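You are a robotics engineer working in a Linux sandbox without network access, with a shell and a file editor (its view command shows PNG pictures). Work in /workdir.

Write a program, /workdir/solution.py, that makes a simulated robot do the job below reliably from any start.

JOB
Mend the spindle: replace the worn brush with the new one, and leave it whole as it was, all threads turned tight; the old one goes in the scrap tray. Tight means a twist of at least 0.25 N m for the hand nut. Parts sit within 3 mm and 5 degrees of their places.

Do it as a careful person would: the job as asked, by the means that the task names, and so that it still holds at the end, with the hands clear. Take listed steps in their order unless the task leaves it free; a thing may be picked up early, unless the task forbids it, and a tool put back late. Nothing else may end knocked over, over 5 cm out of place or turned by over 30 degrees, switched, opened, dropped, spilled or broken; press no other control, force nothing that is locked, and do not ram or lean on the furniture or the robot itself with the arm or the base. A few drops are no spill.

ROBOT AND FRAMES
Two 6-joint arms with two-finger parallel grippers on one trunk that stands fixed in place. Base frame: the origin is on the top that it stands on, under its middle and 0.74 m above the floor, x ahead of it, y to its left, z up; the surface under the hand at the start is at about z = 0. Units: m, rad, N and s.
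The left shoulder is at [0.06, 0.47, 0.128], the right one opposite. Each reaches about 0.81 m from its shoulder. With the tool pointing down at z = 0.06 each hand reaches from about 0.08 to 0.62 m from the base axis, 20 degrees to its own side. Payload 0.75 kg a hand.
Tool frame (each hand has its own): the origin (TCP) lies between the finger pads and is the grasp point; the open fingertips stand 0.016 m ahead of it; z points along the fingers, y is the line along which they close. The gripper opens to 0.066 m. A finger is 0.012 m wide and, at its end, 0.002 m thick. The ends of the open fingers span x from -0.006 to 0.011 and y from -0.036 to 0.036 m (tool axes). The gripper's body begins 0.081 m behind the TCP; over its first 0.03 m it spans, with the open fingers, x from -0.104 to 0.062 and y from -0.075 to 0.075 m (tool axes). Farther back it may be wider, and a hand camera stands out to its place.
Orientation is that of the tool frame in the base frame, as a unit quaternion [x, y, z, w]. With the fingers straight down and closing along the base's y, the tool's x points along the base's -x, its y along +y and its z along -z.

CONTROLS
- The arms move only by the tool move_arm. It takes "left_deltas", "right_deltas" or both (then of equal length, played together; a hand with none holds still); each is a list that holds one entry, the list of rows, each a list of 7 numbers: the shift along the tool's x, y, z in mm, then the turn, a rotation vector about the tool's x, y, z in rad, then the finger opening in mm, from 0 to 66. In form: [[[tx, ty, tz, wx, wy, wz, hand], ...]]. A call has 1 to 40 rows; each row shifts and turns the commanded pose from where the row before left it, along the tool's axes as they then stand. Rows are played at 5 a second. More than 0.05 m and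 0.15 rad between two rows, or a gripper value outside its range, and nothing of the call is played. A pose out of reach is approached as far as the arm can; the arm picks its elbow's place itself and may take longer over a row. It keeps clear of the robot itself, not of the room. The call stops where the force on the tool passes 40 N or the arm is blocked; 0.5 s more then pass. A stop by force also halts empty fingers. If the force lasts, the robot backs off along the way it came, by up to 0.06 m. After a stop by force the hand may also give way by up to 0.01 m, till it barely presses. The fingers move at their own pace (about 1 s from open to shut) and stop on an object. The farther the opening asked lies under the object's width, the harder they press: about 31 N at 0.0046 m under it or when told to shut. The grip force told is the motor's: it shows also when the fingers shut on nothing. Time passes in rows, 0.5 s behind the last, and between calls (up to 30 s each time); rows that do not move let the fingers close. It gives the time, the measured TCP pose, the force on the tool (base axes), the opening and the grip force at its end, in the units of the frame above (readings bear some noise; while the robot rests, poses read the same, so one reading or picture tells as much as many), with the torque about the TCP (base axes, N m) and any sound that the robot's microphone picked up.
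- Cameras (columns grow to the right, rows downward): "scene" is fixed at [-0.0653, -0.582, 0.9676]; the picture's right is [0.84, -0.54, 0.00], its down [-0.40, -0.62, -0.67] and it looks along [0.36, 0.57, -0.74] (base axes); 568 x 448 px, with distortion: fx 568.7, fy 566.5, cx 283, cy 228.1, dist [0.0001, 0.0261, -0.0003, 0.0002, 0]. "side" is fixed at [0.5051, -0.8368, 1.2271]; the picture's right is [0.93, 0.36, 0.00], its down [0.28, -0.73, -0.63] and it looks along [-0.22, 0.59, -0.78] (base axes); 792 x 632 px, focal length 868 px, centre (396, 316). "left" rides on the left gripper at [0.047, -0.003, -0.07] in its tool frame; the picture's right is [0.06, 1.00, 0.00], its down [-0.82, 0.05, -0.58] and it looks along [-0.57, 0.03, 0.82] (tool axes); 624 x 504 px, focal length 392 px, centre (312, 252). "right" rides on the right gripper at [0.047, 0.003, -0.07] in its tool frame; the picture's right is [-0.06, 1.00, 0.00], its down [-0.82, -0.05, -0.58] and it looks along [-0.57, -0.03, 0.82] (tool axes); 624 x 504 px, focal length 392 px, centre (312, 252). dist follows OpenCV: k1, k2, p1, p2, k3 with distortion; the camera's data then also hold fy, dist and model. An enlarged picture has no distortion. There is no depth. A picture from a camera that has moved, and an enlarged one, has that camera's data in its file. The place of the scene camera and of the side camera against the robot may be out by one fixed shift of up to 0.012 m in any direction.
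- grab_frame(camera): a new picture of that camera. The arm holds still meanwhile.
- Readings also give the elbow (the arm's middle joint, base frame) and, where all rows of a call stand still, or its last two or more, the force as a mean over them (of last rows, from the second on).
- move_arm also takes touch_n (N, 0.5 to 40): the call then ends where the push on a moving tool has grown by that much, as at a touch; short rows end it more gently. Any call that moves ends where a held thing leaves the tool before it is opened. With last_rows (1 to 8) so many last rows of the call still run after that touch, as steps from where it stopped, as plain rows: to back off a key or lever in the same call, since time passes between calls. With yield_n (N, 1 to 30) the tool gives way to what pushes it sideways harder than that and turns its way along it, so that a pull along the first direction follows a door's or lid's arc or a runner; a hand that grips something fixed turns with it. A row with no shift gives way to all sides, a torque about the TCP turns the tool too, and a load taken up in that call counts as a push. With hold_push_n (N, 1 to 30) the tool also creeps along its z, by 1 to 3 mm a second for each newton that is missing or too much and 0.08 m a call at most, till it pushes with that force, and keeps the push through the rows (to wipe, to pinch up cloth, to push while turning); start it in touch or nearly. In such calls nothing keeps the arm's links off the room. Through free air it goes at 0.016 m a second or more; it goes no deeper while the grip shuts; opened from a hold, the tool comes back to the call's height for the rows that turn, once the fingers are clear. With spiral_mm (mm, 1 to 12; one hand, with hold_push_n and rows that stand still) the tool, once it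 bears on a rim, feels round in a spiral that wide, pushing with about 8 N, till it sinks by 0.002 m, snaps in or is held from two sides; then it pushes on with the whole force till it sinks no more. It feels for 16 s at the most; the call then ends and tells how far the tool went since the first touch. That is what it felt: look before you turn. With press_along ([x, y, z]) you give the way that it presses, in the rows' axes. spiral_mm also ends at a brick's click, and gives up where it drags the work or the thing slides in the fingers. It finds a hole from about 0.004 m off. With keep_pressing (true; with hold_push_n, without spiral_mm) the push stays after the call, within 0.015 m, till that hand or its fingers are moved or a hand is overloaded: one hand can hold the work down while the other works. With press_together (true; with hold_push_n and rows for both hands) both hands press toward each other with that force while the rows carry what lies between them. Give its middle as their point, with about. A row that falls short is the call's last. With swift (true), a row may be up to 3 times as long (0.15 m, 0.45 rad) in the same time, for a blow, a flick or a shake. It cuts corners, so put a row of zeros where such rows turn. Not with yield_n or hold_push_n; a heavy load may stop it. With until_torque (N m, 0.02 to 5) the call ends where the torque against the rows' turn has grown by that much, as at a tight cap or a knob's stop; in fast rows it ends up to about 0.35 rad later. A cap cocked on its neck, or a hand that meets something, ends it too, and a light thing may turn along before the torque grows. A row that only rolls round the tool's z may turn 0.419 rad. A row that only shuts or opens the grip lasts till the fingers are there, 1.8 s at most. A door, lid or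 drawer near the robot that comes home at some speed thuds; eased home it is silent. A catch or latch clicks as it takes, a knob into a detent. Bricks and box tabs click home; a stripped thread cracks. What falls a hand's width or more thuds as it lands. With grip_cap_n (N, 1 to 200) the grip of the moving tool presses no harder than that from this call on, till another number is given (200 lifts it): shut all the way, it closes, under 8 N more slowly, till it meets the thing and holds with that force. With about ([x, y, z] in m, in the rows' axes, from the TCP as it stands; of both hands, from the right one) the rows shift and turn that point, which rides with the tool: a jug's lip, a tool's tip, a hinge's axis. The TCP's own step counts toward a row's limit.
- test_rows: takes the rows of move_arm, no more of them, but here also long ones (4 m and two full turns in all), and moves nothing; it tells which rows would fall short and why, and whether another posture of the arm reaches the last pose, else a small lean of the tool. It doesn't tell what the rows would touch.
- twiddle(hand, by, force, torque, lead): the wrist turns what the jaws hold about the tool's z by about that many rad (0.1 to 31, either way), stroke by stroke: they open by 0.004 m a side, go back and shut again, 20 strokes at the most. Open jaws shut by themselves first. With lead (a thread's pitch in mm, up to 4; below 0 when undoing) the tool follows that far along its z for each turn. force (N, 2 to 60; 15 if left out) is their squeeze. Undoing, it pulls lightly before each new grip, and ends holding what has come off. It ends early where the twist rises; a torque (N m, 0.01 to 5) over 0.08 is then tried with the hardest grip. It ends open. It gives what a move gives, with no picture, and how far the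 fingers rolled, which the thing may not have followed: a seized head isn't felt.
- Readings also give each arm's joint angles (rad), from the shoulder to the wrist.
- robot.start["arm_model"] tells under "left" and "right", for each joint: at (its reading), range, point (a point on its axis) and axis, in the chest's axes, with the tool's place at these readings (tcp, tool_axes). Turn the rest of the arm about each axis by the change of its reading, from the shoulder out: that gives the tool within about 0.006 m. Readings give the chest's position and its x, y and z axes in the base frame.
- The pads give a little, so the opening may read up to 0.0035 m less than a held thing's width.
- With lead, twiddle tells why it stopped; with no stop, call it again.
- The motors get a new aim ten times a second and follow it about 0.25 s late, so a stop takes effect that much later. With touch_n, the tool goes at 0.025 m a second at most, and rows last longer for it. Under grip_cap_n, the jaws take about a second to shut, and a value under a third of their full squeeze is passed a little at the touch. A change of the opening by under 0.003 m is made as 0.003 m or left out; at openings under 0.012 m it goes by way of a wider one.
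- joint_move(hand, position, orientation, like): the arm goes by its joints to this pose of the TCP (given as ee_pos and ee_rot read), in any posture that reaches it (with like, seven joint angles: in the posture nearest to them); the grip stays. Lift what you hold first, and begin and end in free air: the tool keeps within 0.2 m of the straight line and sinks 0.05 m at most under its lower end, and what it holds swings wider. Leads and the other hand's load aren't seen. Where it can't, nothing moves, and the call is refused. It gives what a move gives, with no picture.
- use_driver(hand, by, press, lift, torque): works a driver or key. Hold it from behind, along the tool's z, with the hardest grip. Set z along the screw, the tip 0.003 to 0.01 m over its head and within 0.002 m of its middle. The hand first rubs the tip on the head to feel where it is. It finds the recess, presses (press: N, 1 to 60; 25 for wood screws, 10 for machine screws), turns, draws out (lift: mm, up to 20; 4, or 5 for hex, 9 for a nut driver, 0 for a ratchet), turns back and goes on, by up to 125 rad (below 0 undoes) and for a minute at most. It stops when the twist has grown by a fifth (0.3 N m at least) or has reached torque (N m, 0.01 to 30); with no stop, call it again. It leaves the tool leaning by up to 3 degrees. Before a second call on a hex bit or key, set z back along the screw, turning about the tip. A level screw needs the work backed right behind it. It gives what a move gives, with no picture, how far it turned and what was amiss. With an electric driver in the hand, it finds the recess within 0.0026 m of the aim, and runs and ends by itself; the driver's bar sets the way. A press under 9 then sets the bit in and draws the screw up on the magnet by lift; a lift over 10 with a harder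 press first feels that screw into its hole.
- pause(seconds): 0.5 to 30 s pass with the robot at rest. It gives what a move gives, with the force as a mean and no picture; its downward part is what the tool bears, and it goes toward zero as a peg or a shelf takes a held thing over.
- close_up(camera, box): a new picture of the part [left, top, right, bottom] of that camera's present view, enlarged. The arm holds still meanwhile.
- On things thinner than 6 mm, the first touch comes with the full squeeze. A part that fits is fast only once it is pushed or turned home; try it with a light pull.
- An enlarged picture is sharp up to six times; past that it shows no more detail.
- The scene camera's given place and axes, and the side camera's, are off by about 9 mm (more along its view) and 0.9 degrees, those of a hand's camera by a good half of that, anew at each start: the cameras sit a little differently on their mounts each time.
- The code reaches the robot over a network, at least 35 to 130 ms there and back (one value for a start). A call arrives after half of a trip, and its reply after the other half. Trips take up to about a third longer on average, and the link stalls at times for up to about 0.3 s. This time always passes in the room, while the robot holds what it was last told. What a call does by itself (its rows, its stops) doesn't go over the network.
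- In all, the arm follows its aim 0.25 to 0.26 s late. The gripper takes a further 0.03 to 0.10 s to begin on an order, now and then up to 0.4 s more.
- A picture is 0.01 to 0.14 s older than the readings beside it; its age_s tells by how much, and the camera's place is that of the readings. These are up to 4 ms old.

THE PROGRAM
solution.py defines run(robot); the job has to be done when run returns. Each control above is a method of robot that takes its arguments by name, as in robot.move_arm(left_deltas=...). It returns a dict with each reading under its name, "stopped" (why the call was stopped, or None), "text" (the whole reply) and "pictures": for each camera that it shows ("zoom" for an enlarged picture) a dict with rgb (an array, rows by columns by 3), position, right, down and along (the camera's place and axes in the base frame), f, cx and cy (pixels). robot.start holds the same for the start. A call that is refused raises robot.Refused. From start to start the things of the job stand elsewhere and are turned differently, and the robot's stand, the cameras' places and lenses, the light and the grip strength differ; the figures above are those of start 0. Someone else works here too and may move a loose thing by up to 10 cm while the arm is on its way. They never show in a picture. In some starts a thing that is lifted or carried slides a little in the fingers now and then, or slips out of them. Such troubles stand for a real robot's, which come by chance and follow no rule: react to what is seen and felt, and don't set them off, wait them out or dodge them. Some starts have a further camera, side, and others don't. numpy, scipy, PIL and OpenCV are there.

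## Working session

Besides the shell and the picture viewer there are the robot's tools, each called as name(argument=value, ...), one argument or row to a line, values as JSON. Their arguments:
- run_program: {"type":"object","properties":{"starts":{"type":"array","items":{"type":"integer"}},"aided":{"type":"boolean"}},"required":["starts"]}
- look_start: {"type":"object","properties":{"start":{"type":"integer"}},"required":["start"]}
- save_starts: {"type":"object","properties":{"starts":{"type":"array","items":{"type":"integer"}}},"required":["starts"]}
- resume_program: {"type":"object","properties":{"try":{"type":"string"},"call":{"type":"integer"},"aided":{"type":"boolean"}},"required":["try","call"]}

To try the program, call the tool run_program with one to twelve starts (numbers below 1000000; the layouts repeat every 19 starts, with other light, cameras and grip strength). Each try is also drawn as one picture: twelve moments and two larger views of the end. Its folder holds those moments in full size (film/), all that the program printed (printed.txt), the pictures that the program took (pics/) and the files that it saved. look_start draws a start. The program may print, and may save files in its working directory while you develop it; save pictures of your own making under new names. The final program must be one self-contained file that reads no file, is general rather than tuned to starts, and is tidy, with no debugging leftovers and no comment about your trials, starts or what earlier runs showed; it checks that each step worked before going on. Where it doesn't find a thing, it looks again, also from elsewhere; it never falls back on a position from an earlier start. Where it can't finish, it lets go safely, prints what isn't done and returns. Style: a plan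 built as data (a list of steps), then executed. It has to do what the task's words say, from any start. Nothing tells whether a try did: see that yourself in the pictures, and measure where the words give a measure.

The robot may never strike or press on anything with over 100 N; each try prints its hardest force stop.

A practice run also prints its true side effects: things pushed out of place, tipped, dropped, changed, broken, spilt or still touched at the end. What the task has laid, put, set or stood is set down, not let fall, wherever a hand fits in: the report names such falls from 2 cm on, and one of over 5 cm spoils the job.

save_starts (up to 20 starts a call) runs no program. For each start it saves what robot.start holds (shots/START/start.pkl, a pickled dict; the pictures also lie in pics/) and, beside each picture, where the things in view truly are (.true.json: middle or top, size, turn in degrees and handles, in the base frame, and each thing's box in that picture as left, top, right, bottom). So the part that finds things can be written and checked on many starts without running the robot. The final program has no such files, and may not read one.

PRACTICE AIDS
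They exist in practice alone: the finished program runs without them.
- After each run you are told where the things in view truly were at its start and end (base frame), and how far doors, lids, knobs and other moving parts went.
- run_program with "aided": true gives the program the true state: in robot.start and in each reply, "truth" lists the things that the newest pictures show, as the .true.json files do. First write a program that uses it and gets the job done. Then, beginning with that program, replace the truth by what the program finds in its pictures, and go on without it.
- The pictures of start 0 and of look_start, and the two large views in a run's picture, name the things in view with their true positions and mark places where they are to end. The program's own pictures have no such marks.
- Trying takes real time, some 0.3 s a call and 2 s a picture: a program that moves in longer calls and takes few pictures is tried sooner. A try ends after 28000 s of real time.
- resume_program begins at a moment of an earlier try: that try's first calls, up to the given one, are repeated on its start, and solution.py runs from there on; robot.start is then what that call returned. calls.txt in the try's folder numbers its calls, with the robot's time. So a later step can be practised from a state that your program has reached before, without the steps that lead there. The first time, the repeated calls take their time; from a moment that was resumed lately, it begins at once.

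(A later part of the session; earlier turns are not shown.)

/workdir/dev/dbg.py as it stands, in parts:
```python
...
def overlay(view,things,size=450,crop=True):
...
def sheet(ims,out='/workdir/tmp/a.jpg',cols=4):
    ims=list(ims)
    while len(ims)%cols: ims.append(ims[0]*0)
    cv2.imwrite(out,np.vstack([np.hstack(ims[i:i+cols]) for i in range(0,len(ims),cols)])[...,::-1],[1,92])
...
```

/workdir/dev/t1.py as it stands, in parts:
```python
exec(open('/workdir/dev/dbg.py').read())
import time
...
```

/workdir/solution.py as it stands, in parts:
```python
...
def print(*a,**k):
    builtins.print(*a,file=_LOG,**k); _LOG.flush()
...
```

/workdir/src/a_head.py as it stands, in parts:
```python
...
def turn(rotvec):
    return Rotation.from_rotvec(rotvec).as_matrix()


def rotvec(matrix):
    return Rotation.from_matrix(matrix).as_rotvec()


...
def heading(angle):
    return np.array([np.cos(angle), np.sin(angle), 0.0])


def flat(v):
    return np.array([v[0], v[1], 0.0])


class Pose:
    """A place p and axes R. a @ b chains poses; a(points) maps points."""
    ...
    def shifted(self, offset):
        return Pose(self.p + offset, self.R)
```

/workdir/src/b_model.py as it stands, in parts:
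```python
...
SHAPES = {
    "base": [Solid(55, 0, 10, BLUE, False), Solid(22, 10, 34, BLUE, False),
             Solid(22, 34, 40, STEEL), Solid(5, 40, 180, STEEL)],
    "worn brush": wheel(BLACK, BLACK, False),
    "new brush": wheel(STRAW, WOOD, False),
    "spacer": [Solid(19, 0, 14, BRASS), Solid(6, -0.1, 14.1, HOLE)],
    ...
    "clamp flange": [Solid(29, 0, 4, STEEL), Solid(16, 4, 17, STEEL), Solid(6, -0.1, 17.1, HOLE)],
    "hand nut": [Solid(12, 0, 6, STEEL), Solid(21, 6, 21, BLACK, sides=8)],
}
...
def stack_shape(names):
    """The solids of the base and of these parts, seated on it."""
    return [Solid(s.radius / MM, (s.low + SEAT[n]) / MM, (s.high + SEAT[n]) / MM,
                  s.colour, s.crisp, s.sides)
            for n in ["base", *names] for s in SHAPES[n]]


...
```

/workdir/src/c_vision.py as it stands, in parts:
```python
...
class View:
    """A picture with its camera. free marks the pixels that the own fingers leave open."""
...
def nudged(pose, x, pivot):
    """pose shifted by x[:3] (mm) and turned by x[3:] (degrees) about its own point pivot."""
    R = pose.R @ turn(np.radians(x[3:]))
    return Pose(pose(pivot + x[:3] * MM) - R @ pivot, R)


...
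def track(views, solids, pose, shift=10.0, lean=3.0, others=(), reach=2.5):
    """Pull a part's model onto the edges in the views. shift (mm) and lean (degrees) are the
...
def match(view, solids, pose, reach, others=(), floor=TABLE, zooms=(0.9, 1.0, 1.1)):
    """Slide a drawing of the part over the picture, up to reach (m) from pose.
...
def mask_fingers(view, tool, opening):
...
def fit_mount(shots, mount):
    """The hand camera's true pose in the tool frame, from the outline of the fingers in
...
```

View /workdir/tmp/a.jpg

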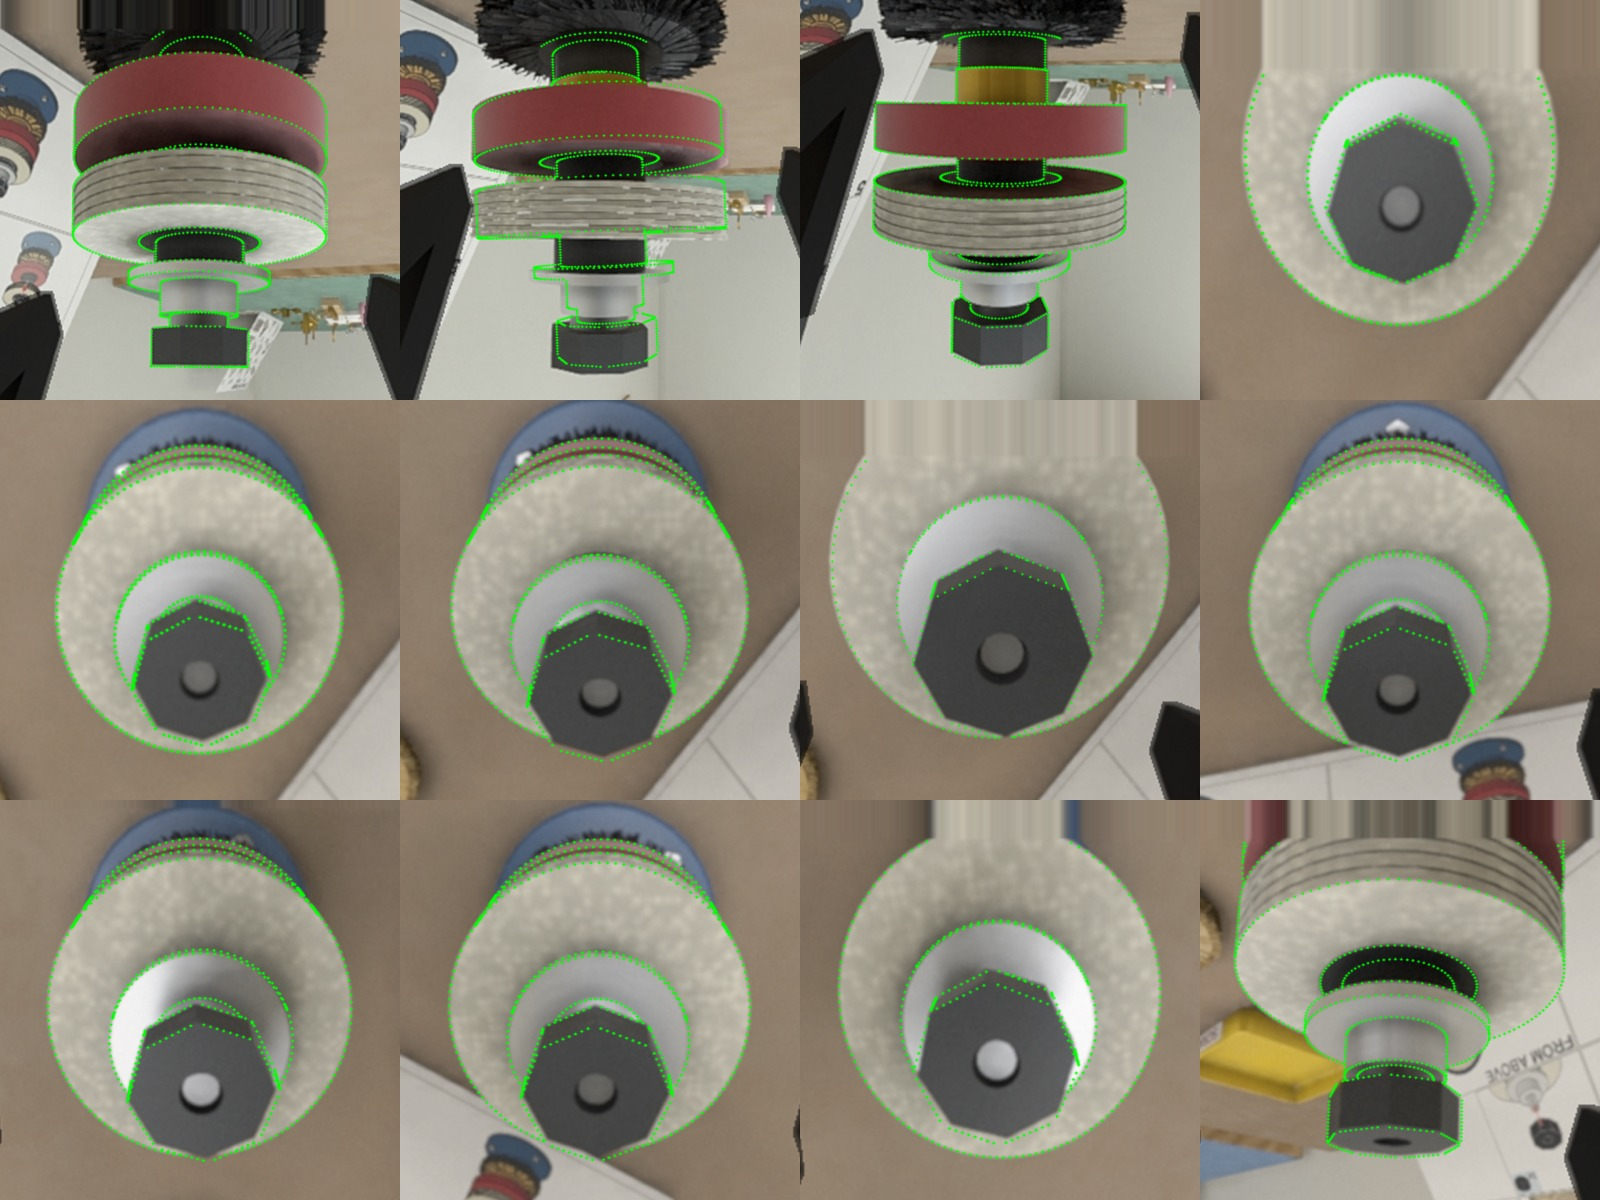

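```bash
cd /workdir; cat > src/d_arm.py <<'EOF'

# ---------------------------------------------------------------- the arms

OPEN = 66.0
DOWNWARD = np.diag([-1.0, 1.0, -1.0])


class Trouble(Exception):
    """A step did not work."""


def aim(yaw, tilt):
    """Tool axes that point down, tilted by tilt toward the heading yaw."""
    return turn(UP * yaw) @ turn([0, -tilt, 0]) @ DOWNWARD


class Arm:
    """One arm with its camera. Its poses are those that its own motors read."""

    def __init__(self, robot, side):
        self.robot, self.side, self.fingers = robot, side, OPEN
        self.read(robot.start)
        self.shoulder = np.array(robot.start["arm_model"][side]["point"][1]) + robot.start["chest position"]
        picture = robot.start["pictures"][side]
        self.told_mount = self.tool.inv @ View(picture).pose
        self.mount, self.mount_share = fit_mount([(picture, self.opening)], self.told_mount)

    def read(self, reply):
        def get(name):
            return reply[f"{self.side}_{name}"]
        self.tool = Pose(get("ee_pos"), Rotation.from_quat(get("ee_rot")).as_matrix())
        self.force = np.array(reply.get(f"{self.side}_mean force", get("ft_force")))
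        self.opening, self.joints = get("opening"), np.array(get("joint angles"))
        self.reply = reply
        return reply

    def bearing(self, point):
        return np.arctan2(point[1] - self.shoulder[1], point[0] - self.shoulder[0])

    def distance(self, point):
        return np.linalg.norm(flat(point - self.shoulder))

    def view_of(self, picture):
        view = View(picture)
        self.tool = view.pose @ self.told_mount.inv
        view.pose = self.tool @ self.mount
        mask_fingers(view, self.tool, self.opening)
        return view

    def look(self, point=None, radius=0.0):
        """A picture from the hand camera, enlarged about point if one is given."""
        picture = self.robot.start["pictures"][self.side]
        size = np.array(picture["rgb"].shape[1::-1])
        if point is not None:
            local = (self.tool @ self.mount).inv(point)
            half = size / size[1] * max(picture["f"] * radius / abs(local[2]), size[1] / 12)
            if half[1] < 0.45 * size[1]:
                centre = np.array([picture["cx"], picture["cy"]]) + picture["f"] * local[:2] / abs(local[2])
                centre = np.clip(centre, half, size - half)
                box = [int(v) for v in np.round(np.r_[centre - half, centre + half])]
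                return self.view_of(self.robot.close_up(camera=self.side, box=box)["pictures"]["zoom"])
        return self.view_of(self.robot.grab_frame(camera=self.side)["pictures"][self.side])

    def path(self, start, goal, stride):
        """Poses from start to goal that swing round the shoulder, as the arm does."""
        sweep = self.bearing(goal.p) - self.bearing(start.p)

        def about(angle):
            return Pose(self.shoulder, turn(UP * angle)) @ Pose(-self.shoulder)

        near = about(-sweep) @ goal
        twist = rotvec(start.R.T @ near.R)
        length = np.hypot(np.linalg.norm(near.p - start.p),
                          sweep * max(self.distance(start.p), self.distance(goal.p)))
        count = int(max(1, np.ceil(length / stride), np.ceil((np.linalg.norm(twist) + abs(sweep)) / 0.12)))
        return [about(u * sweep) @ Pose(start.p + u * (near.p - start.p), start.R @ turn(u * twist))
                for u in np.arange(1, count + 1) / count]

    def rows(self, goals, stride):
        poses = [self.tool]
        for goal in goals:
            poses += self.path(poses[-1], goal, stride)
        steps = [a.inv @ b for a, b in zip(poses, poses[1:])]
        return [[*(s.p / MM), *rotvec(s.R), self.fingers] for s in steps]

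    def still(self, count):
        return [[0, 0, 0, 0, 0, 0, self.fingers]] * count

    def play(self, rows, **options):
        """Play the rows; gives the reason if the call was stopped."""
        for first in range(0, len(rows), 40):
            chunk = [[float(v) for v in row] for row in rows[first:first + 40]]
            reply = self.read(self.robot.move_arm(**{f"{self.side}_deltas": [chunk]}, **options))
            if reply["stopped"]:
                return reply["stopped"]
        return None

    def move(self, *goals, stride=0.03, **options):
        return self.play(self.rows(goals, stride), **options)

    def miss(self, goal):
        return np.linalg.norm(goal.p - self.tool.p), np.linalg.norm(rotvec(self.tool.R.T @ goal.R))

    def settle(self, goal, within=1.0 * MM, tries=4):
        """Correct for the joints' sag and friction till the tool reads goal."""
        for _ in range(tries):
            distance, angle = self.miss(goal)
            if distance < within and angle < 9 * within:
                break
            self.move(goal)
        return self.miss(goal)[0]

    def grip(self, opening, **options):
        self.fingers = float(opening)
        return self.play(self.still(1), **options)

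EOF
cat > dev/dev.py <<'EOF'

import builtins, pickle
np.set_printoptions(precision=2, suppress=True, linewidth=200)
_LOG=open('log.txt','w'); REC=[]
def log(*a):
    builtins.print(*a,file=_LOG); _LOG.flush()
def show(A,tag='',ref=None):
    p=A.tool.p*1000 if ref is None else ref.inv(A.tool.p)*1000
    log(f"{tag:8s} t={A.reply['clock']:.0f} p={np.round(p,1)} F={np.round(A.force,1)} o={A.opening*1000:.1f} {A.reply['stopped'] or ''}")
def tru(r,name):
    for t in r.get('truth',[]):
        if t['name']==name and 'centre' in t: return t
def extra(r): return ' | '.join(l for l in r['text'].split('\n') if not l.startswith(('left','right','chest','clock')))
def rec(tag,view,things=()):
    REC.append(dict(tag=tag,rgb=view.rgb,f=view.f,centre=view.centre,p=view.pose.p,R=view.pose.R,free=view.free,things=[(n,p.p,p.R) for n,p in things]))
def dump():
    pickle.dump(REC,open('rec.pkl','wb'))
FULL=['worn brush','spacer','felt disc','cotton mop','clamp flange','hand nut']
def first_fit(views,sol,guess):
    p,sc=match(views[0],sol,guess,0.05,floor=None); p,sc=match(views[0],sol,p,0.01,floor=None,zooms=(.94,.97,1,1.03,1.06))
    piv=UP*np.mean([s.high for s in sol if s.crisp])
    fs=[track(views,sol,nudged(p,np.array([0,0,0,a,b,0.]),piv)) for a,b in [(0,0),(3,0),(-3,0),(0,3),(0,-3)]]
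    f=max(fs,key=lambda f:f.count); return track(views,sol,f.pose,reach=1.5)
EOF
cat >> dev/dbg.py <<'EOF'
def loadrec(run):
    out=[]
    for r in pickle.load(open(glob.glob(f'/workdir/runs/{run}*')[0]+'/rec.pkl','rb')):
        if isinstance(r['rgb'],bytes): r['rgb']=cv2.imdecode(np.frombuffer(r['rgb'],np.uint8),1); r['free']=cv2.imdecode(np.frombuffer(r['free'],np.uint8),0)
        v=View(dict(rgb=r['rgb'],f=r['f'],cx=r['centre'][0],cy=r['centre'][1],right=r['R'][:,0],down=r['R'][:,1],along=r['R'][:,2],position=r['p'])); v.free=r['free']
        v.tag=r['tag']; v.things=[(n,Pose(p,R)) for n,p,R in r['things']]; out.append(v)
    return out
def shp(n): return SHAPES[n] if isinstance(n,str) else stack_shape(n)
EOF
sed -i 's/Solid(21, 6, 21, BLACK, sides=8)/Solid(21, 6.3, 20.3, BLACK, sides=8)/' src/b_model.py
cat > dev/e3.py <<'EOF'
def run(robot):
  try:
    L=Arm(robot,'left'); R=Arm(robot,'right')
    S=flat(tru(robot.start,'hand nut')['centre']); sol=stack_shape(FULL)
    yr=R.bearing(S); yl=L.bearing(S)
    g=Pose(S-0.04*heading(yl)+UP*0.26,aim(yl,0)); L.move(g); L.settle(g,0.003)
    g=Pose(S-0.14*heading(yr)+UP*0.165,aim(yr,0.96)); R.move(g.shifted(-0.1*heading(yr)+UP*0.1),g); R.settle(g,0.003)
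    v=R.look(); fR=first_fit([v],sol,Pose(S)); rec('obs',v,[(FULL,fR.pose)]); SR=fR.pose
    v=L.look(); f=first_fit([v],sol,Pose(S)); v2=L.look(f.pose(UP*0.15),0.07); f=track([v,v2],sol,f.pose); rec('top',v2,[(FULL,f.pose)]); log(f.pose.p-S,f.pose.axis,f.share)
    SL=f.pose
    def watch(tag,z=0.178,r=0.035):
        v=R.look(SR(UP*z),r); rec(tag,v); t=tru(L.play(L.still(1)) or L.reply,'hand nut'); log(tag,t and (t['centre'],t['yaw'],t['tilt']))
    yaw=(yl-np.pi/8+np.pi/8)//(np.pi/4)*(np.pi/4)+np.pi/8
    G=SL@Pose(UP*0.1825,aim(yaw,0))
    L.move(G.shifted(UP*0.035)); L.settle(G.shifted(UP*0.035)); 
    v=L.look(); f=track([v],sol,SL); log('near',(f.pose(UP*.17)-SL(UP*.17))*1000,f.pose.axis); rec('near',v,[(FULL,f.pose)])
    G=G.shifted(f.pose(UP*.17)-SL(UP*.17))
    L.move(G,stride=0.01); L.settle(G); show(L,'at',G); watch('at')
    L.grip(0); show(L,'grip',G); watch('grip'); rec('own',L.look())
    for i in range(8):
        r=L.read(robot.twiddle(hand='left',by=-6.28,lead=-1.5,torque=1.0)); show(L,'tw',G); log(extra(r),L.joints[6]); L.fingers=L.opening*1000 if L.opening>0.042 else 0; watch('tw')
        if L.opening<0.042: break
    g=L.tool.shifted(SL.axis*0.025); L.move(g,stride=0.005); show(L,'up',G); watch('up',0.185,0.025); rec('own',L.look())
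    watch('zoom',0.175,0.015)
  finally: dump()
EOF
cat > dev/mk.sh <<'EOF'
#!/bin/bash
cd /workdir; cat src/[a-y]_*.py dev/dev.py "$@" > solution.py; python3 -c "import ast;ast.parse(open('solution.py').read())"
EOF
chmod +x dev/mk.sh; dev/mk.sh dev/e3.py
```

```text
(no output)
```

run_program(
  starts=[11],
  aided=true,
)

```text
start 11: the program ran to its end; ended at 351 s after 53 calls; force stops 0; side effects: none; picture: runs/005_start11/film.png
truly, at the start (base frame, m): new brush middle [0.257, -0.03, 0.016], turned 128.0 degrees; felt disc middle [0.28, 0.2, 0.1], turned -90.0 degrees; cotton mop middle [0.28, 0.2, 0.131], turned -90.0 degrees; clamp flange middle [0.28, 0.2, 0.155], turned -90.0 degrees; hand nut middle [0.28, 0.2, 0.174], turned -90.0 degrees; worn brush middle [0.28, 0.2, 0.056], turned -90.0 degrees; scrap tray top [0.44, -0.175, 0.004], turned -90.0 degrees; leaflet middle [0.509, 0.17, 0.133], turned -78.0 degrees
truly, at the end (base frame, m): new brush middle [0.257, -0.03, 0.016], turned 128.0 degrees; spacer middle [0.28, 0.2, 0.078], turned -90.0 degrees; felt disc middle [0.28, 0.2, 0.101], turned -90.0 degrees; cotton mop middle [0.28, 0.2, 0.132], turned -90.0 degrees; clamp flange middle [0.28, 0.2, 0.156], turned -90.0 degrees; hand nut middle [0.28, 0.2, 0.185], turned -101.0 degrees; worn brush middle [0.28, 0.2, 0.056], turned -90.0 degrees; scrap tray top [0.44, -0.175, 0.004], turned -90.0 degrees; leaflet middle [0.509, 0.17, 0.133], turned -78.0 degrees; scrap tray middle [0.44, -0.175, 0.013], turned -90.0 degrees
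```

```bash
cd /workdir; cat > dev/vr.py <<'EOF'
exec(open('/workdir/dev/dbg.py').read())
# vr.py run size cols [index ranges or tag substrings]
vs=loadrec(sys.argv[1]); size=int(sys.argv[2]); cols=int(sys.argv[3]); sel=sys.argv[4:]
def want(i,v):
    for s in sel:
        if s[0].isdigit():
            a,_,b=s.partition('-')
            if int(a)<=i<=int(b or a): return True
        elif s in v.tag: return True
    return not sel
ims=[]
for i,v in enumerate(vs):
    if not want(i,v): continue
    im=overlay(v,[(shp(n),p) for n,p in v.things],size)
    cv2.putText(im,f'{i} {v.tag}',(3,14),0,0.5,(255,255,0),1,cv2.LINE_AA); ims.append(im)
sheet(ims,cols=cols); print(len(ims),'of',len(vs))
EOF
d=$(ls -d runs/* | tail -1); cat $d/log.txt; python3 dev/vr.py $(basename $d) 400 4
```

```text
[-0.    0.01  0.  ] [ 0.02 -0.02  1.  ] 0.6143911439114391
near [ 1.5  -1.89 -1.3 ] [ 0.02 -0.02  1.  ]
at       t=21 p=[-1.   0.4  1.9] F=[ 2.  -1.7  1.1] o=65.9 
at ([0.28, 0.2, 0.174], -90.0, 0)
grip     t=24 p=[-1.3  0.3  2.1] F=[ 2.  -2.6  1.8] o=37.8 
grip ([0.28, 0.2, 0.174], -90.0, 0)
tw       t=72 p=[-0.1  0.2  0.1] F=[ 1.2 -1.1  1.2] o=65.9 
fingers rolled: -6.283 | strokes: 4 -0.323
tw ([0.28, 0.2, 0.176], -92.0, 0)
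tw       t=114 p=[0.3 0.  0.5] F=[ 1.  -1.2  1.2] o=58.2 
fingers rolled: -6.283 | strokes: 4 -0.36
tw ([0.28, 0.2, 0.178], -94.0, 0)
tw       t=155 p=[ 0.5  0.2 -0.4] F=[ 0.3 -0.9  0.9] o=58.2 
fingers rolled: -6.283 | strokes: 4 -0.398
tw ([0.28, 0.2, 0.18], -96.0, 0)
tw       t=197 p=[-0.6 -0.3 -3.1] F=[ 1.2 -1.3  1.2] o=57.9 
fingers rolled: -6.283 | strokes: 4 -0.424
tw ([0.28, 0.2, 0.181], -98.0, 0)
tw       t=226 p=[ 1.3  0.1 -4.9] F=[ 1.  -1.5  1. ] o=58.1 
fingers rolled: -6.283 | strokes: 3 2.697
tw ([0.28, 0.2, 0.183], -99.0, 0)
tw       t=264 p=[ 0.8  0.  -7.6] F=[ 1.  -1.3  1.1] o=58.2 
fingers rolled: -6.283 | strokes: 3 2.679
tw ([0.28, 0.2, 0.185], -100.0, 0)
tw       t=302 p=[ -0.1   0.2 -10.4] F=[ 1.4 -2.   1.7] o=58.2 
fingers rolled: -6.283 | strokes: 3 2.665
tw ([0.28, 0.2, 0.185], -100.0, 0)
tw       t=346 p=[  0.3   0.2 -13.3] F=[ 1.5 -1.7  1.7] o=65.9 
fingers rolled: -6.283 | strokes: 3 2.653
tw ([0.28, 0.2, 0.185], -101.0, 0)
up       t=349 p=[  1.3   0.  -34. ] F=[-1.6  2.5 -2.1] o=65.9 
up ([0.28, 0.2, 0.185], -101.0, 0)
zoom ([0.28, 0.2, 0.185], -101.0, 0)
17 of 17
```

View /workdir/tmp/a.jpg

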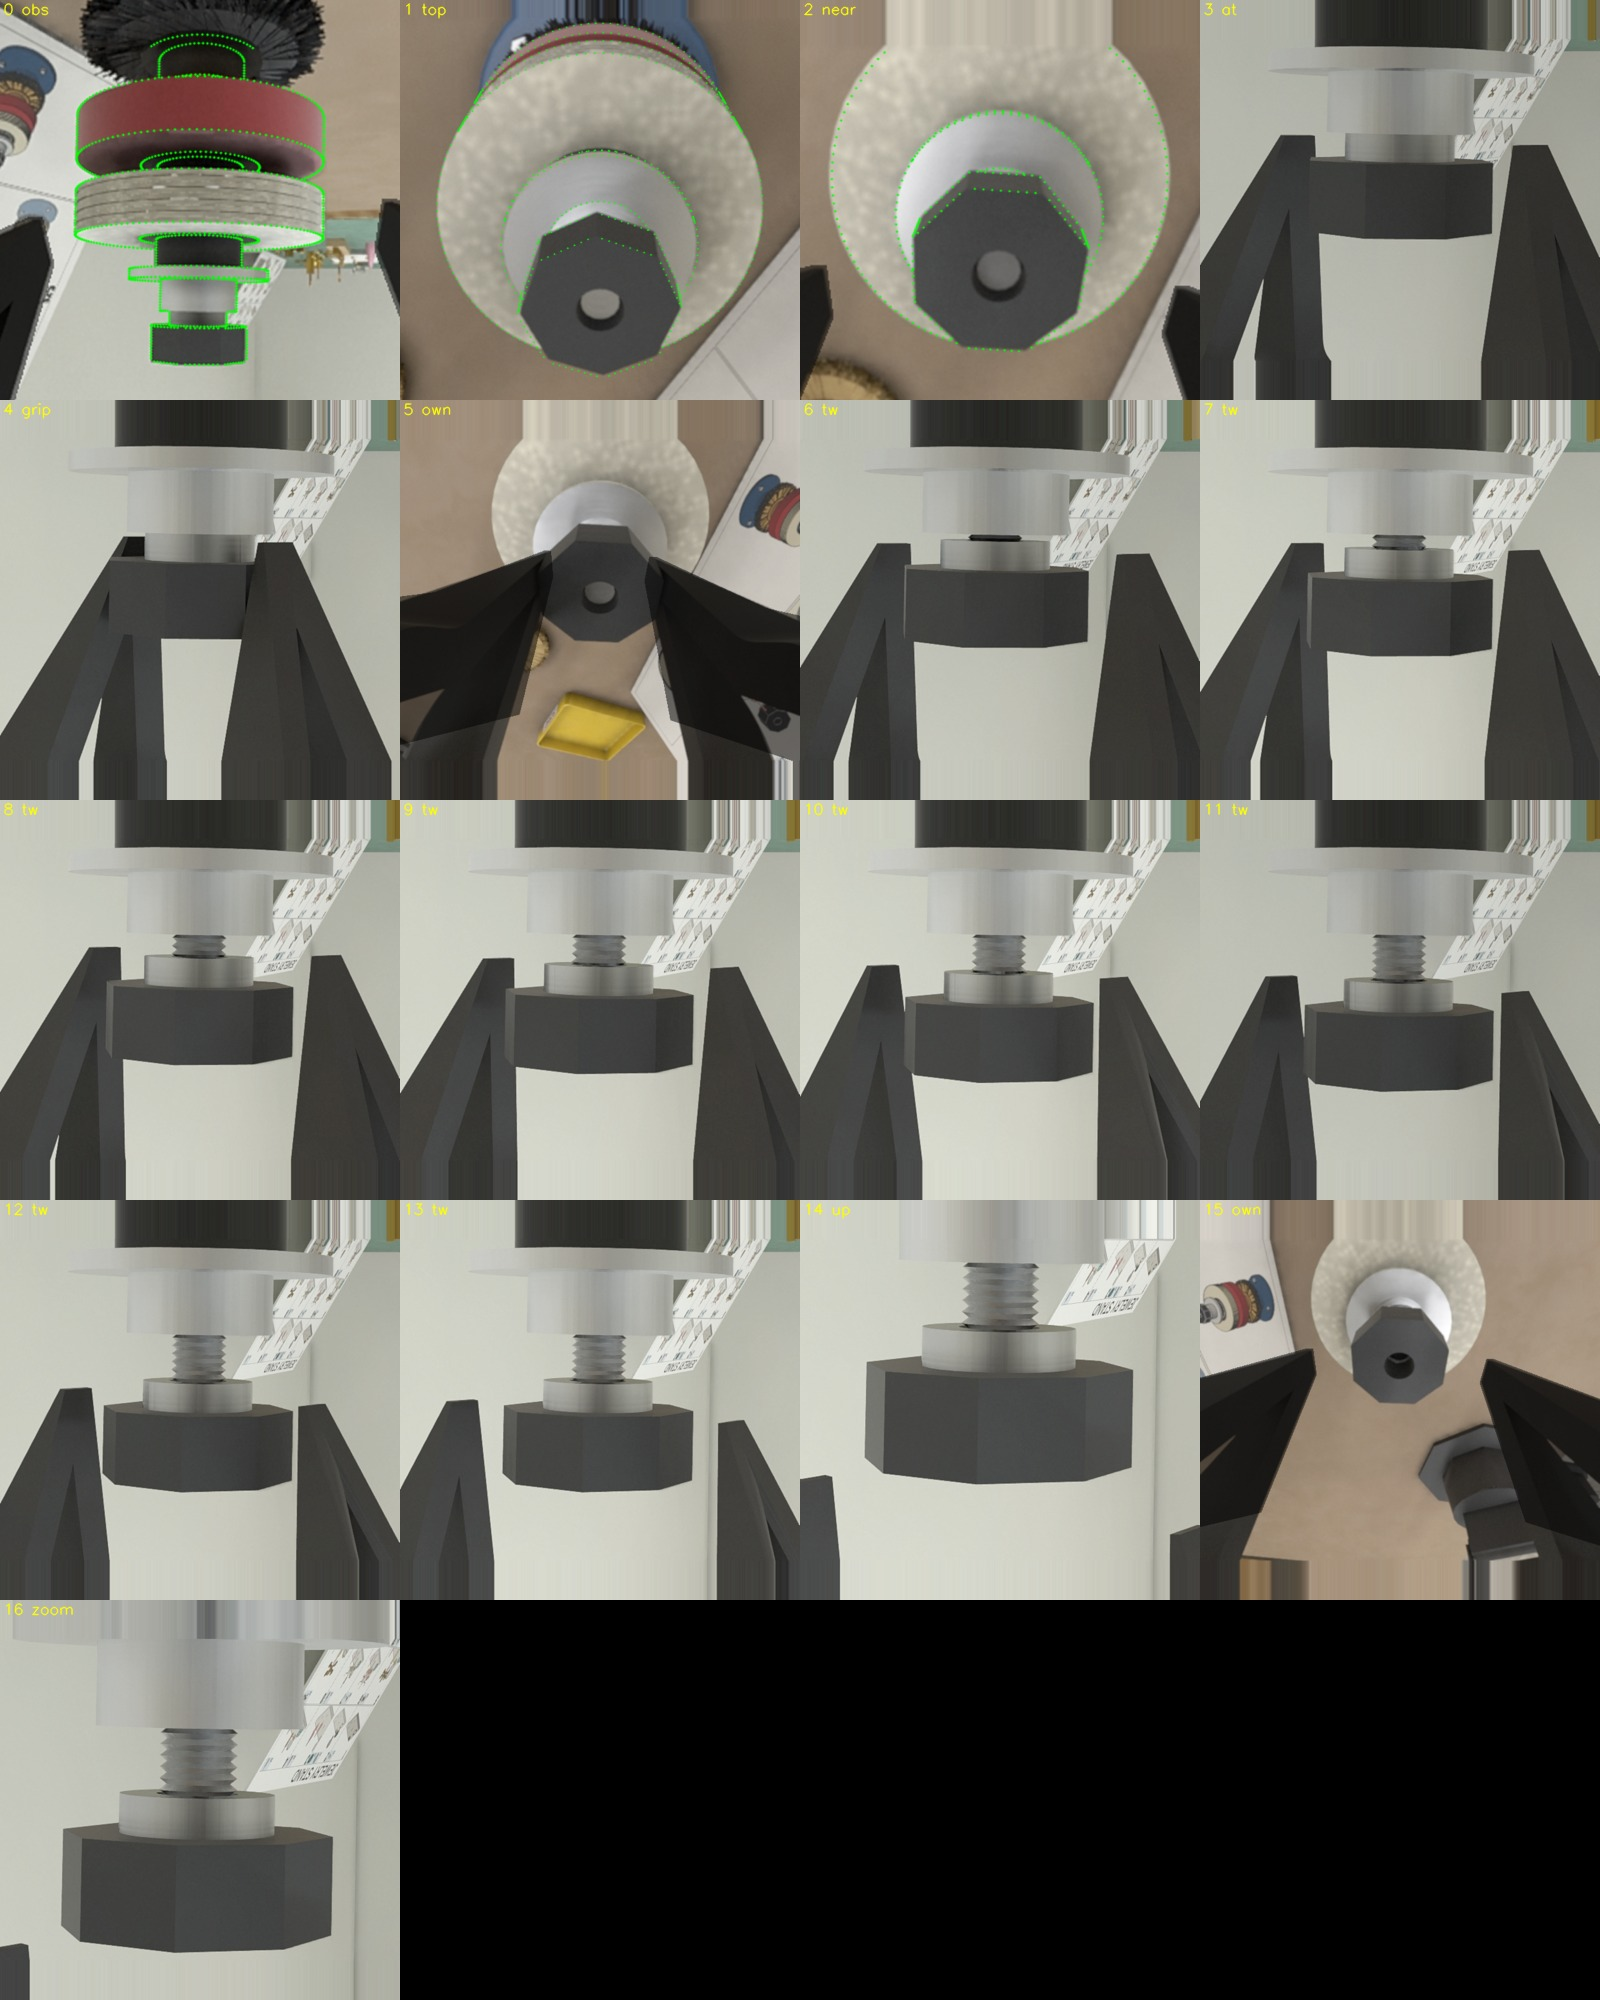

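```bash
cd /workdir; d=runs/005_start11; cat $d/calls.txt | tr '\n' ';'; ls -l --time-style=full-iso $d | cut -c24-
cat > dev/e4.py <<'EOF'
import os
def run(robot):
  try:
    log(os.getcwd(), list(robot.start.keys()))
    st=pickle.load(open('/workdir/runs/004_start11/shots.pkl','rb'))['start']; now=robot.start; robot.start=st
    L=Arm(robot,'left'); R=Arm(robot,'right'); L.read(now); R.read(now)
    old=pickle.load(open('/workdir/runs/005_start11/rec.pkl','rb'))
    SR=Pose(*old[0]['things'][0][1:]); SL=Pose(*old[2]['things'][0][1:])
    def watch(tag,z=0.178,r=0.035):
        v=R.look(SR(UP*z),r); rec(tag,v); t=tru(L.play(L.still(1)) or L.reply,'hand nut'); log(tag,t and (t['centre'],t['yaw'],t['tilt']))
    g=L.tool.shifted(SL.axis*-0.0005); L.move(g); show(L,'b',SL)
    L.grip(0); show(L,'grip',SL)
    for i in range(5):
        L.move(L.tool.shifted(SL.axis*0.006),stride=0.003); show(L,'up',SL)
    watch('up',0.185,0.03); watch('zoom',0.175,0.012); rec('own',L.look())
  finally: dump()
EOF
dev/mk.sh dev/e4.py
```

```text
1 2.8 s move_arm;2 8.7 s move_arm;3 9.5 s move_arm;4 9.7 s grab_frame;5 10.5 s grab_frame;6 11.3 s close_up;7 12.8 s move_arm;8 13.6 s move_arm;9 14.5 s move_arm;10 15.3 s move_arm;11 16.1 s move_arm;12 16.3 s grab_frame;13 17.8 s move_arm;14 18.7 s move_arm;15 19.5 s move_arm;16 20.4 s move_arm;17 21.2 s move_arm;18 21.3 s close_up;19 22.2 s move_arm;20 23.6 s move_arm;21 23.7 s close_up;22 24.6 s move_arm;23 24.7 s grab_frame;24 71.7 s twiddle;25 71.9 s close_up;26 72.7 s move_arm;27 113.5 s twiddle;28 113.6 s close_up;29 114.5 s move_arm;30 154.8 s twiddle;31 155.0 s close_up;32 155.9 s move_arm;33 197.1 s twiddle;34 197.2 s close_up;35 198.1 s move_arm;36 225.9 s twiddle;37 226.1 s close_up;38 226.9 s move_arm;39 264.5 s twiddle;40 264.6 s close_up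;41 265.5 s move_arm;42 302.5 s twiddle;43 302.6 s close_up;44 303.4 s move_arm;45 346.1 s twiddle;46 346.2 s close_up;47 347.0 s move_arm;48 348.9 s move_arm;49 349.0 s close_up;50 349.9 s move_arm;51 350.0 s grab_frame;52 350.2 s close_up;53 351.0 s move_arm;
t     1023 1970-01-01 00:00:00.000000000 +0000 calls.txt
t     4096 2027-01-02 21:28:21.171085563 +0000 film
t  1026450 1970-01-01 00:00:00.000000000 +0000 film.png
t     1533 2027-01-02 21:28:06.272592988 +0000 log.txt
t     4096 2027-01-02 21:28:05.730187120 +0000 pics
t        0 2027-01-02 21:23:21.540271694 +0000 printed.txt
t 21392167 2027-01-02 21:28:06.287084852 +0000 rec.pkl
t    28631 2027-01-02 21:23:21.183590433 +0000 solution.py
```

resume_program(
  try="005_start11",
  call=39,
  aided=true,
)

```text
start 11: the program ran to its end; ended at 277 s after 12 calls; force stops 0; side effects: bf nut is still touched; picture: runs/006_start11/film.png
truly, at the start (base frame, m): new brush middle [0.257, -0.03, 0.016], turned 128.0 degrees; felt disc middle [0.28, 0.2, 0.1], turned -90.0 degrees; cotton mop middle [0.28, 0.2, 0.131], turned -90.0 degrees; clamp flange middle [0.28, 0.2, 0.155], turned -90.0 degrees; hand nut middle [0.28, 0.2, 0.174], turned -90.0 degrees; worn brush middle [0.28, 0.2, 0.056], turned -90.0 degrees; scrap tray top [0.44, -0.175, 0.004], turned -90.0 degrees; leaflet middle [0.509, 0.17, 0.133], turned -78.0 degrees
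truly, at the end (base frame, m): new brush middle [0.257, -0.03, 0.016], turned 128.0 degrees; spacer middle [0.28, 0.2, 0.078], turned -90.0 degrees; felt disc middle [0.28, 0.2, 0.101], turned -90.0 degrees; cotton mop middle [0.28, 0.2, 0.132], turned -90.0 degrees; clamp flange middle [0.28, 0.2, 0.156], turned -90.0 degrees; hand nut middle [0.28, 0.2, 0.185], turned -100.0 degrees; worn brush middle [0.28, 0.2, 0.056], turned -90.0 degrees; scrap tray top [0.44, -0.175, 0.004], turned -90.0 degrees; leaflet middle [0.509, 0.17, 0.133], turned -78.0 degrees; scrap tray middle [0.44, -0.175, 0.013], turned -90.0 degrees
```

```bash
cd /workdir; d=$(ls -d runs/* | tail -1); cat $d/log.txt; python3 dev/vr.py $(basename $d) 600 3
```

```text
/workdir/runs/006_start11 ['stopped', 'text', 'clock', 'left_ee_pos', 'left_ee_rot', 'left_ft_force', 'left_mean force', 'left_wrist_torque', 'left_opening', 'left_grip_force', 'left_joint angles', 'left_elbow', 'right_ee_pos', 'right_ee_rot', 'right_ft_force', 'right_mean force', 'right_wrist_torque', 'right_opening', 'right_grip_force', 'right_joint angles', 'right_elbow', 'chest position', 'chest axes', 'fingers rolled', 'strokes', 'truth', 'pictures', 'arm_model']
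b        t=266 p=[  0.    1.1 190.2] F=[ 0.5 -0.3  0.9] o=65.9 
grip     t=268 p=[ -0.2   0.7 190.2] F=[ 1.  -1.2  1.3] o=37.8 
up       t=270 p=[ -0.3   0.7 190.2] F=[  2.2  -1.5 -11.7] o=37.8 
up       t=271 p=[ -0.2   0.6 190.5] F=[  3.   -2.2 -22.3] o=37.9 
up       t=272 p=[ -0.3   1.  192.3] F=[  2.   -2.2 -27.1] o=37.9 
up       t=273 p=[ -0.3   2.  194.6] F=[  1.3  -2.5 -33.7] o=37.8 
up       t=275 p=[ -0.5   2.4 197.9] F=[  0.   -0.3 -37.9] o=37.8 
up ([0.28, 0.2, 0.185], -100.0, 0)
zoom ([0.28, 0.2, 0.185], -100.0, 0)
3 of 3
```

View /workdir/tmp/a.jpg

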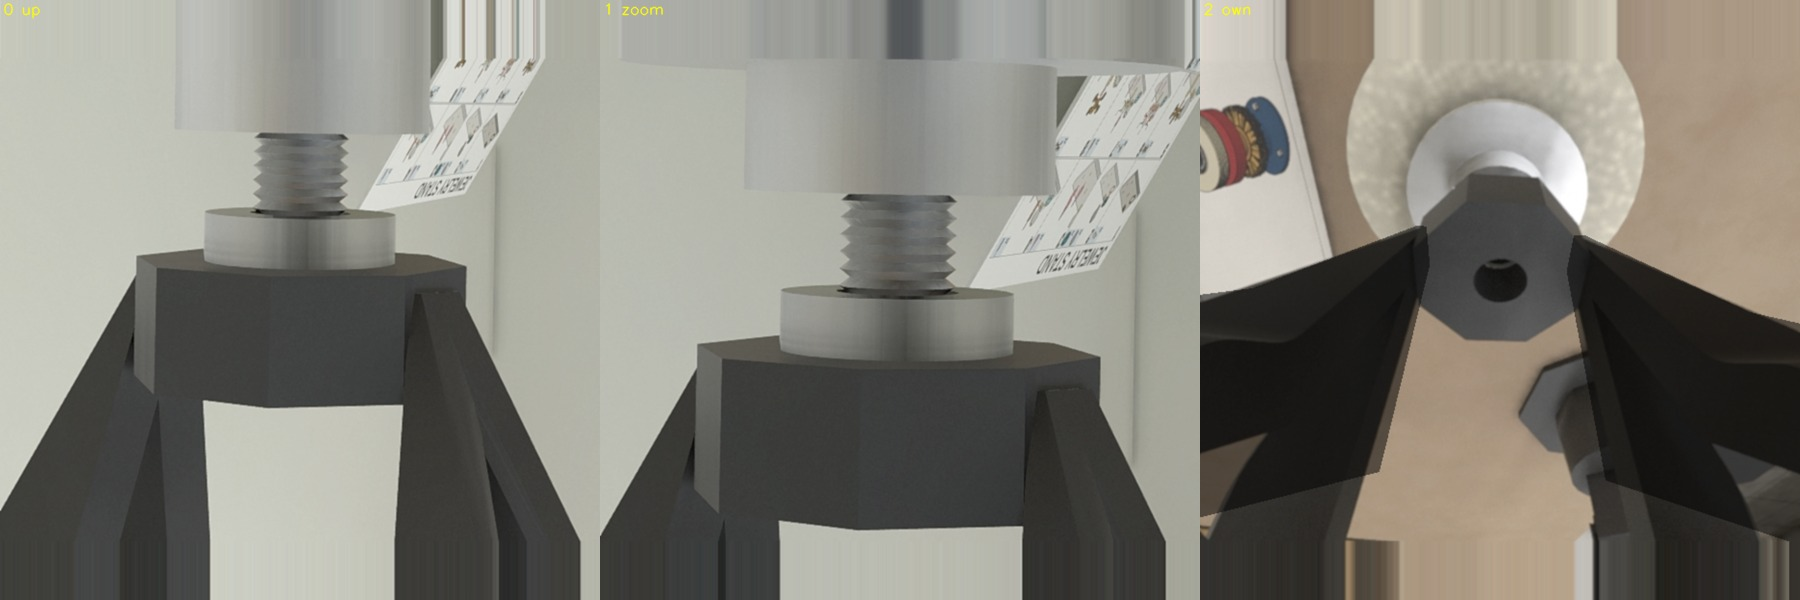

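```bash
cd /workdir; python3 - <<'EOF'
s=open('/workdir/dev/dev.py').read()
s=s.replace("rgb=view.rgb,","rgb=cv2.imencode('.png',view.rgb)[1].tobytes(),").replace("free=view.free,","free=cv2.imencode('.png',view.free)[1].tobytes(),")
open('/workdir/dev/dev.py','w').write(s)
EOF
cat > dev/e5.py <<'EOF'
def run(robot):
  DATA=[]
  try:
    L=Arm(robot,'left'); R=Arm(robot,'right')
    S=flat(tru(robot.start,'hand nut')['centre']); sol=stack_shape(FULL)
    yr=R.bearing(S); yl=L.bearing(S)
    g=Pose(S-0.3*heading(yr)+UP*0.33,aim(yr,0.3)); R.move(g)
    for A,y in ((L,yl),(R,yr)):
        u=heading(y); w=np.cross(UP,u); est=None
        seq=[(0.10,0,0.26,0.87),(0.10,0,0.2,0.87),(0.10,0.015,0.2,0.87),(0.10,0,0.2,0.87),(0.10,-0.015,0.2,0.87),(0.10,0,0.2,0.87),(0.10,0,0.15,0.87),(0.10,0,0.10,0.87),(0.10,0,0.15,0.87),(0.10,0,0.2,0.87),(0.07,0,0.2,0.87),(0.14,0,0.2,0.87),(0.1,0,0.2,0.87),(0.03,0,0.23,0.87),(0.1,0,0.24,0.6)]
        if A is L: seq=[(0.04,0,0.30,0),(0.04,0,0.24,0),(0.04,0.015,0.24,0),(0.04,0,0.24,0),(0.04,-0.015,0.24,0),(0.04,0,0.24,0),(0.07,0,0.24,0),(0.04,0,0.24,0),(0.01,0,0.24,0),(0.04,0,0.24,0)]+seq
        for b,s,z,t in seq:
            p=S-b*u+s*w+UP*z; g=Pose(p,aim(A.bearing(p),t)); A.move(g); A.move(g)
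            v=A.look(S+UP*0.14,0.085); f=first_fit([v],sol,Pose(S))
            DATA.append(dict(side=A.side,key=(b,s,z,t),q=A.joints,p=A.tool.p,R=A.tool.R,F=A.force,op=f.pose.p,oR=f.pose.R,share=f.share,spread=f.spread)); rec(A.side,v,[(FULL,f.pose)])
        A.move(Pose(S-0.15*u+UP*0.33,aim(y,0.3)))
  finally:
    dump(); pickle.dump(dict(data=DATA,S=S,model=robot.start['arm_model']),open('data.pkl','wb'))
EOF
dev/mk.sh dev/e5.py
```

```text
(no output)
```

run_program(
  starts=[3,11,14,17],
  aided=true,
)

```text
start 3: the program ran to its end; ended at 114 s after 123 calls; force stops 0; side effects: none; picture: runs/007_start3/film.png
truly, at the start (base frame, m): new brush middle [0.285, -0.194, 0.016], turned 135.0 degrees; felt disc middle [0.28, 0.15, 0.1], turned -90.0 degrees; cotton mop middle [0.28, 0.15, 0.131], turned -90.0 degrees; clamp flange middle [0.28, 0.15, 0.155], turned -90.0 degrees; hand nut middle [0.28, 0.15, 0.174], turned -90.0 degrees; worn brush middle [0.28, 0.15, 0.056], turned -90.0 degrees; scrap tray top [0.316, -0.014, 0.004], turned -75.0 degrees; scrap tray middle [0.316, -0.014, 0.013], turned -75.0 degrees; leaflet middle [0.592, 0.16, 0.133], turned -96.0 degrees
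truly, at the end (base frame, m): new brush middle [0.285, -0.194, 0.016], turned 135.0 degrees; felt disc middle [0.28, 0.15, 0.1], turned -90.0 degrees; cotton mop middle [0.28, 0.15, 0.131], turned -90.0 degrees; clamp flange middle [0.28, 0.15, 0.155], turned -90.0 degrees; hand nut middle [0.28, 0.15, 0.174], turned -90.0 degrees; worn brush middle [0.28, 0.15, 0.056], turned -90.0 degrees; scrap tray top [0.316, -0.014, 0.004], turned -75.0 degrees; scrap tray middle [0.316, -0.014, 0.013], turned -75.0 degrees

start 11: the program ran to its end; ended at 119 s after 123 calls; force stops 0; side effects: none; picture: runs/007_start11/film.png
truly, at the start (base frame, m): new brush middle [0.257, -0.03, 0.016], turned 128.0 degrees; felt disc middle [0.28, 0.2, 0.1], turned -90.0 degrees; cotton mop middle [0.28, 0.2, 0.131], turned -90.0 degrees; clamp flange middle [0.28, 0.2, 0.155], turned -90.0 degrees; hand nut middle [0.28, 0.2, 0.174], turned -90.0 degrees; worn brush middle [0.28, 0.2, 0.056], turned -90.0 degrees; scrap tray top [0.44, -0.175, 0.004], turned -90.0 degrees; leaflet middle [0.509, 0.17, 0.133], turned -78.0 degrees
truly, at the end (base frame, m): new brush middle [0.257, -0.03, 0.016], turned 128.0 degrees; felt disc middle [0.28, 0.2, 0.1], turned -90.0 degrees; cotton mop middle [0.28, 0.2, 0.131], turned -90.0 degrees; clamp flange middle [0.28, 0.2, 0.155], turned -90.0 degrees; hand nut middle [0.28, 0.2, 0.174], turned -90.0 degrees; worn brush middle [0.28, 0.2, 0.056], turned -90.0 degrees; scrap tray top [0.44, -0.175, 0.004], turned -90.0 degrees; leaflet middle [0.509, 0.17, 0.133], turned -78.0 degrees; scrap tray middle [0.44, -0.175, 0.013], turned -90.0 degrees

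start 14: the program ran to its end; ended at 118 s after 123 calls; force stops 0; side effects: none; picture: runs/007_start14/film.png
truly, at the start (base frame, m): new brush middle [0.199, -0.062, 0.016], turned -144.0 degrees; felt disc middle [0.28, 0.15, 0.1], turned -90.0 degrees; cotton mop middle [0.28, 0.15, 0.131], turned -90.0 degrees; clamp flange middle [0.28, 0.15, 0.155], turned -90.0 degrees; hand nut middle [0.28, 0.15, 0.174], turned -90.0 degrees; worn brush middle [0.28, 0.15, 0.056], turned -90.0 degrees; scrap tray top [0.44, -0.225, 0.004], turned -90.0 degrees; leaflet middle [0.521, 0.125, 0.133], turned -90.0 degrees; scrap tray middle [0.44, -0.225, 0.013], turned -90.0 degrees
truly, at the end (base frame, m): new brush middle [0.199, -0.062, 0.016], turned -144.0 degrees; felt disc middle [0.28, 0.15, 0.1], turned -90.0 degrees; cotton mop middle [0.28, 0.15, 0.131], turned -90.0 degrees; clamp flange middle [0.28, 0.15, 0.155], turned -90.0 degrees; hand nut middle [0.28, 0.15, 0.174], turned -90.0 degrees; worn brush middle [0.28, 0.15, 0.056], turned -90.0 degrees; scrap tray top [0.44, -0.225, 0.004], turned -90.0 degrees; leaflet middle [0.521, 0.125, 0.133], turned -90.0 degrees

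start 17: the program ran to its end; ended at 117 s after 123 calls; force stops 0; side effects: none; picture: runs/007_start17/film.png
truly, at the start (base frame, m): new brush middle [0.211, 0.005, 0.016], turned 142.0 degrees; felt disc middle [0.28, 0.15, 0.1], turned -90.0 degrees; cotton mop middle [0.28, 0.15, 0.131], turned -90.0 degrees; clamp flange middle [0.28, 0.15, 0.155], turned -90.0 degrees; hand nut middle [0.28, 0.15, 0.174], turned -90.0 degrees; worn brush middle [0.28, 0.15, 0.056], turned -90.0 degrees; scrap tray top [0.24, -0.192, 0.004], turned -95.0 degrees; leaflet middle [0.528, 0.108, 0.133], turned -107.0 degrees; scrap tray middle [0.24, -0.192, 0.013], turned -95.0 degrees
truly, at the end (base frame, m): new brush middle [0.211, 0.005, 0.016], turned 142.0 degrees; felt disc middle [0.28, 0.15, 0.1], turned -90.0 degrees; cotton mop middle [0.28, 0.15, 0.131], turned -90.0 degrees; clamp flange middle [0.28, 0.15, 0.155], turned -90.0 degrees; hand nut middle [0.28, 0.15, 0.174], turned -90.0 degrees; worn brush middle [0.28, 0.15, 0.056], turned -90.0 degrees; scrap tray top [0.24, -0.192, 0.004], turned -95.0 degrees; scrap tray middle [0.24, -0.192, 0.013], turned -95.0 degrees; leaflet middle [0.528, 0.108, 0.133], turned -107.0 degrees
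```

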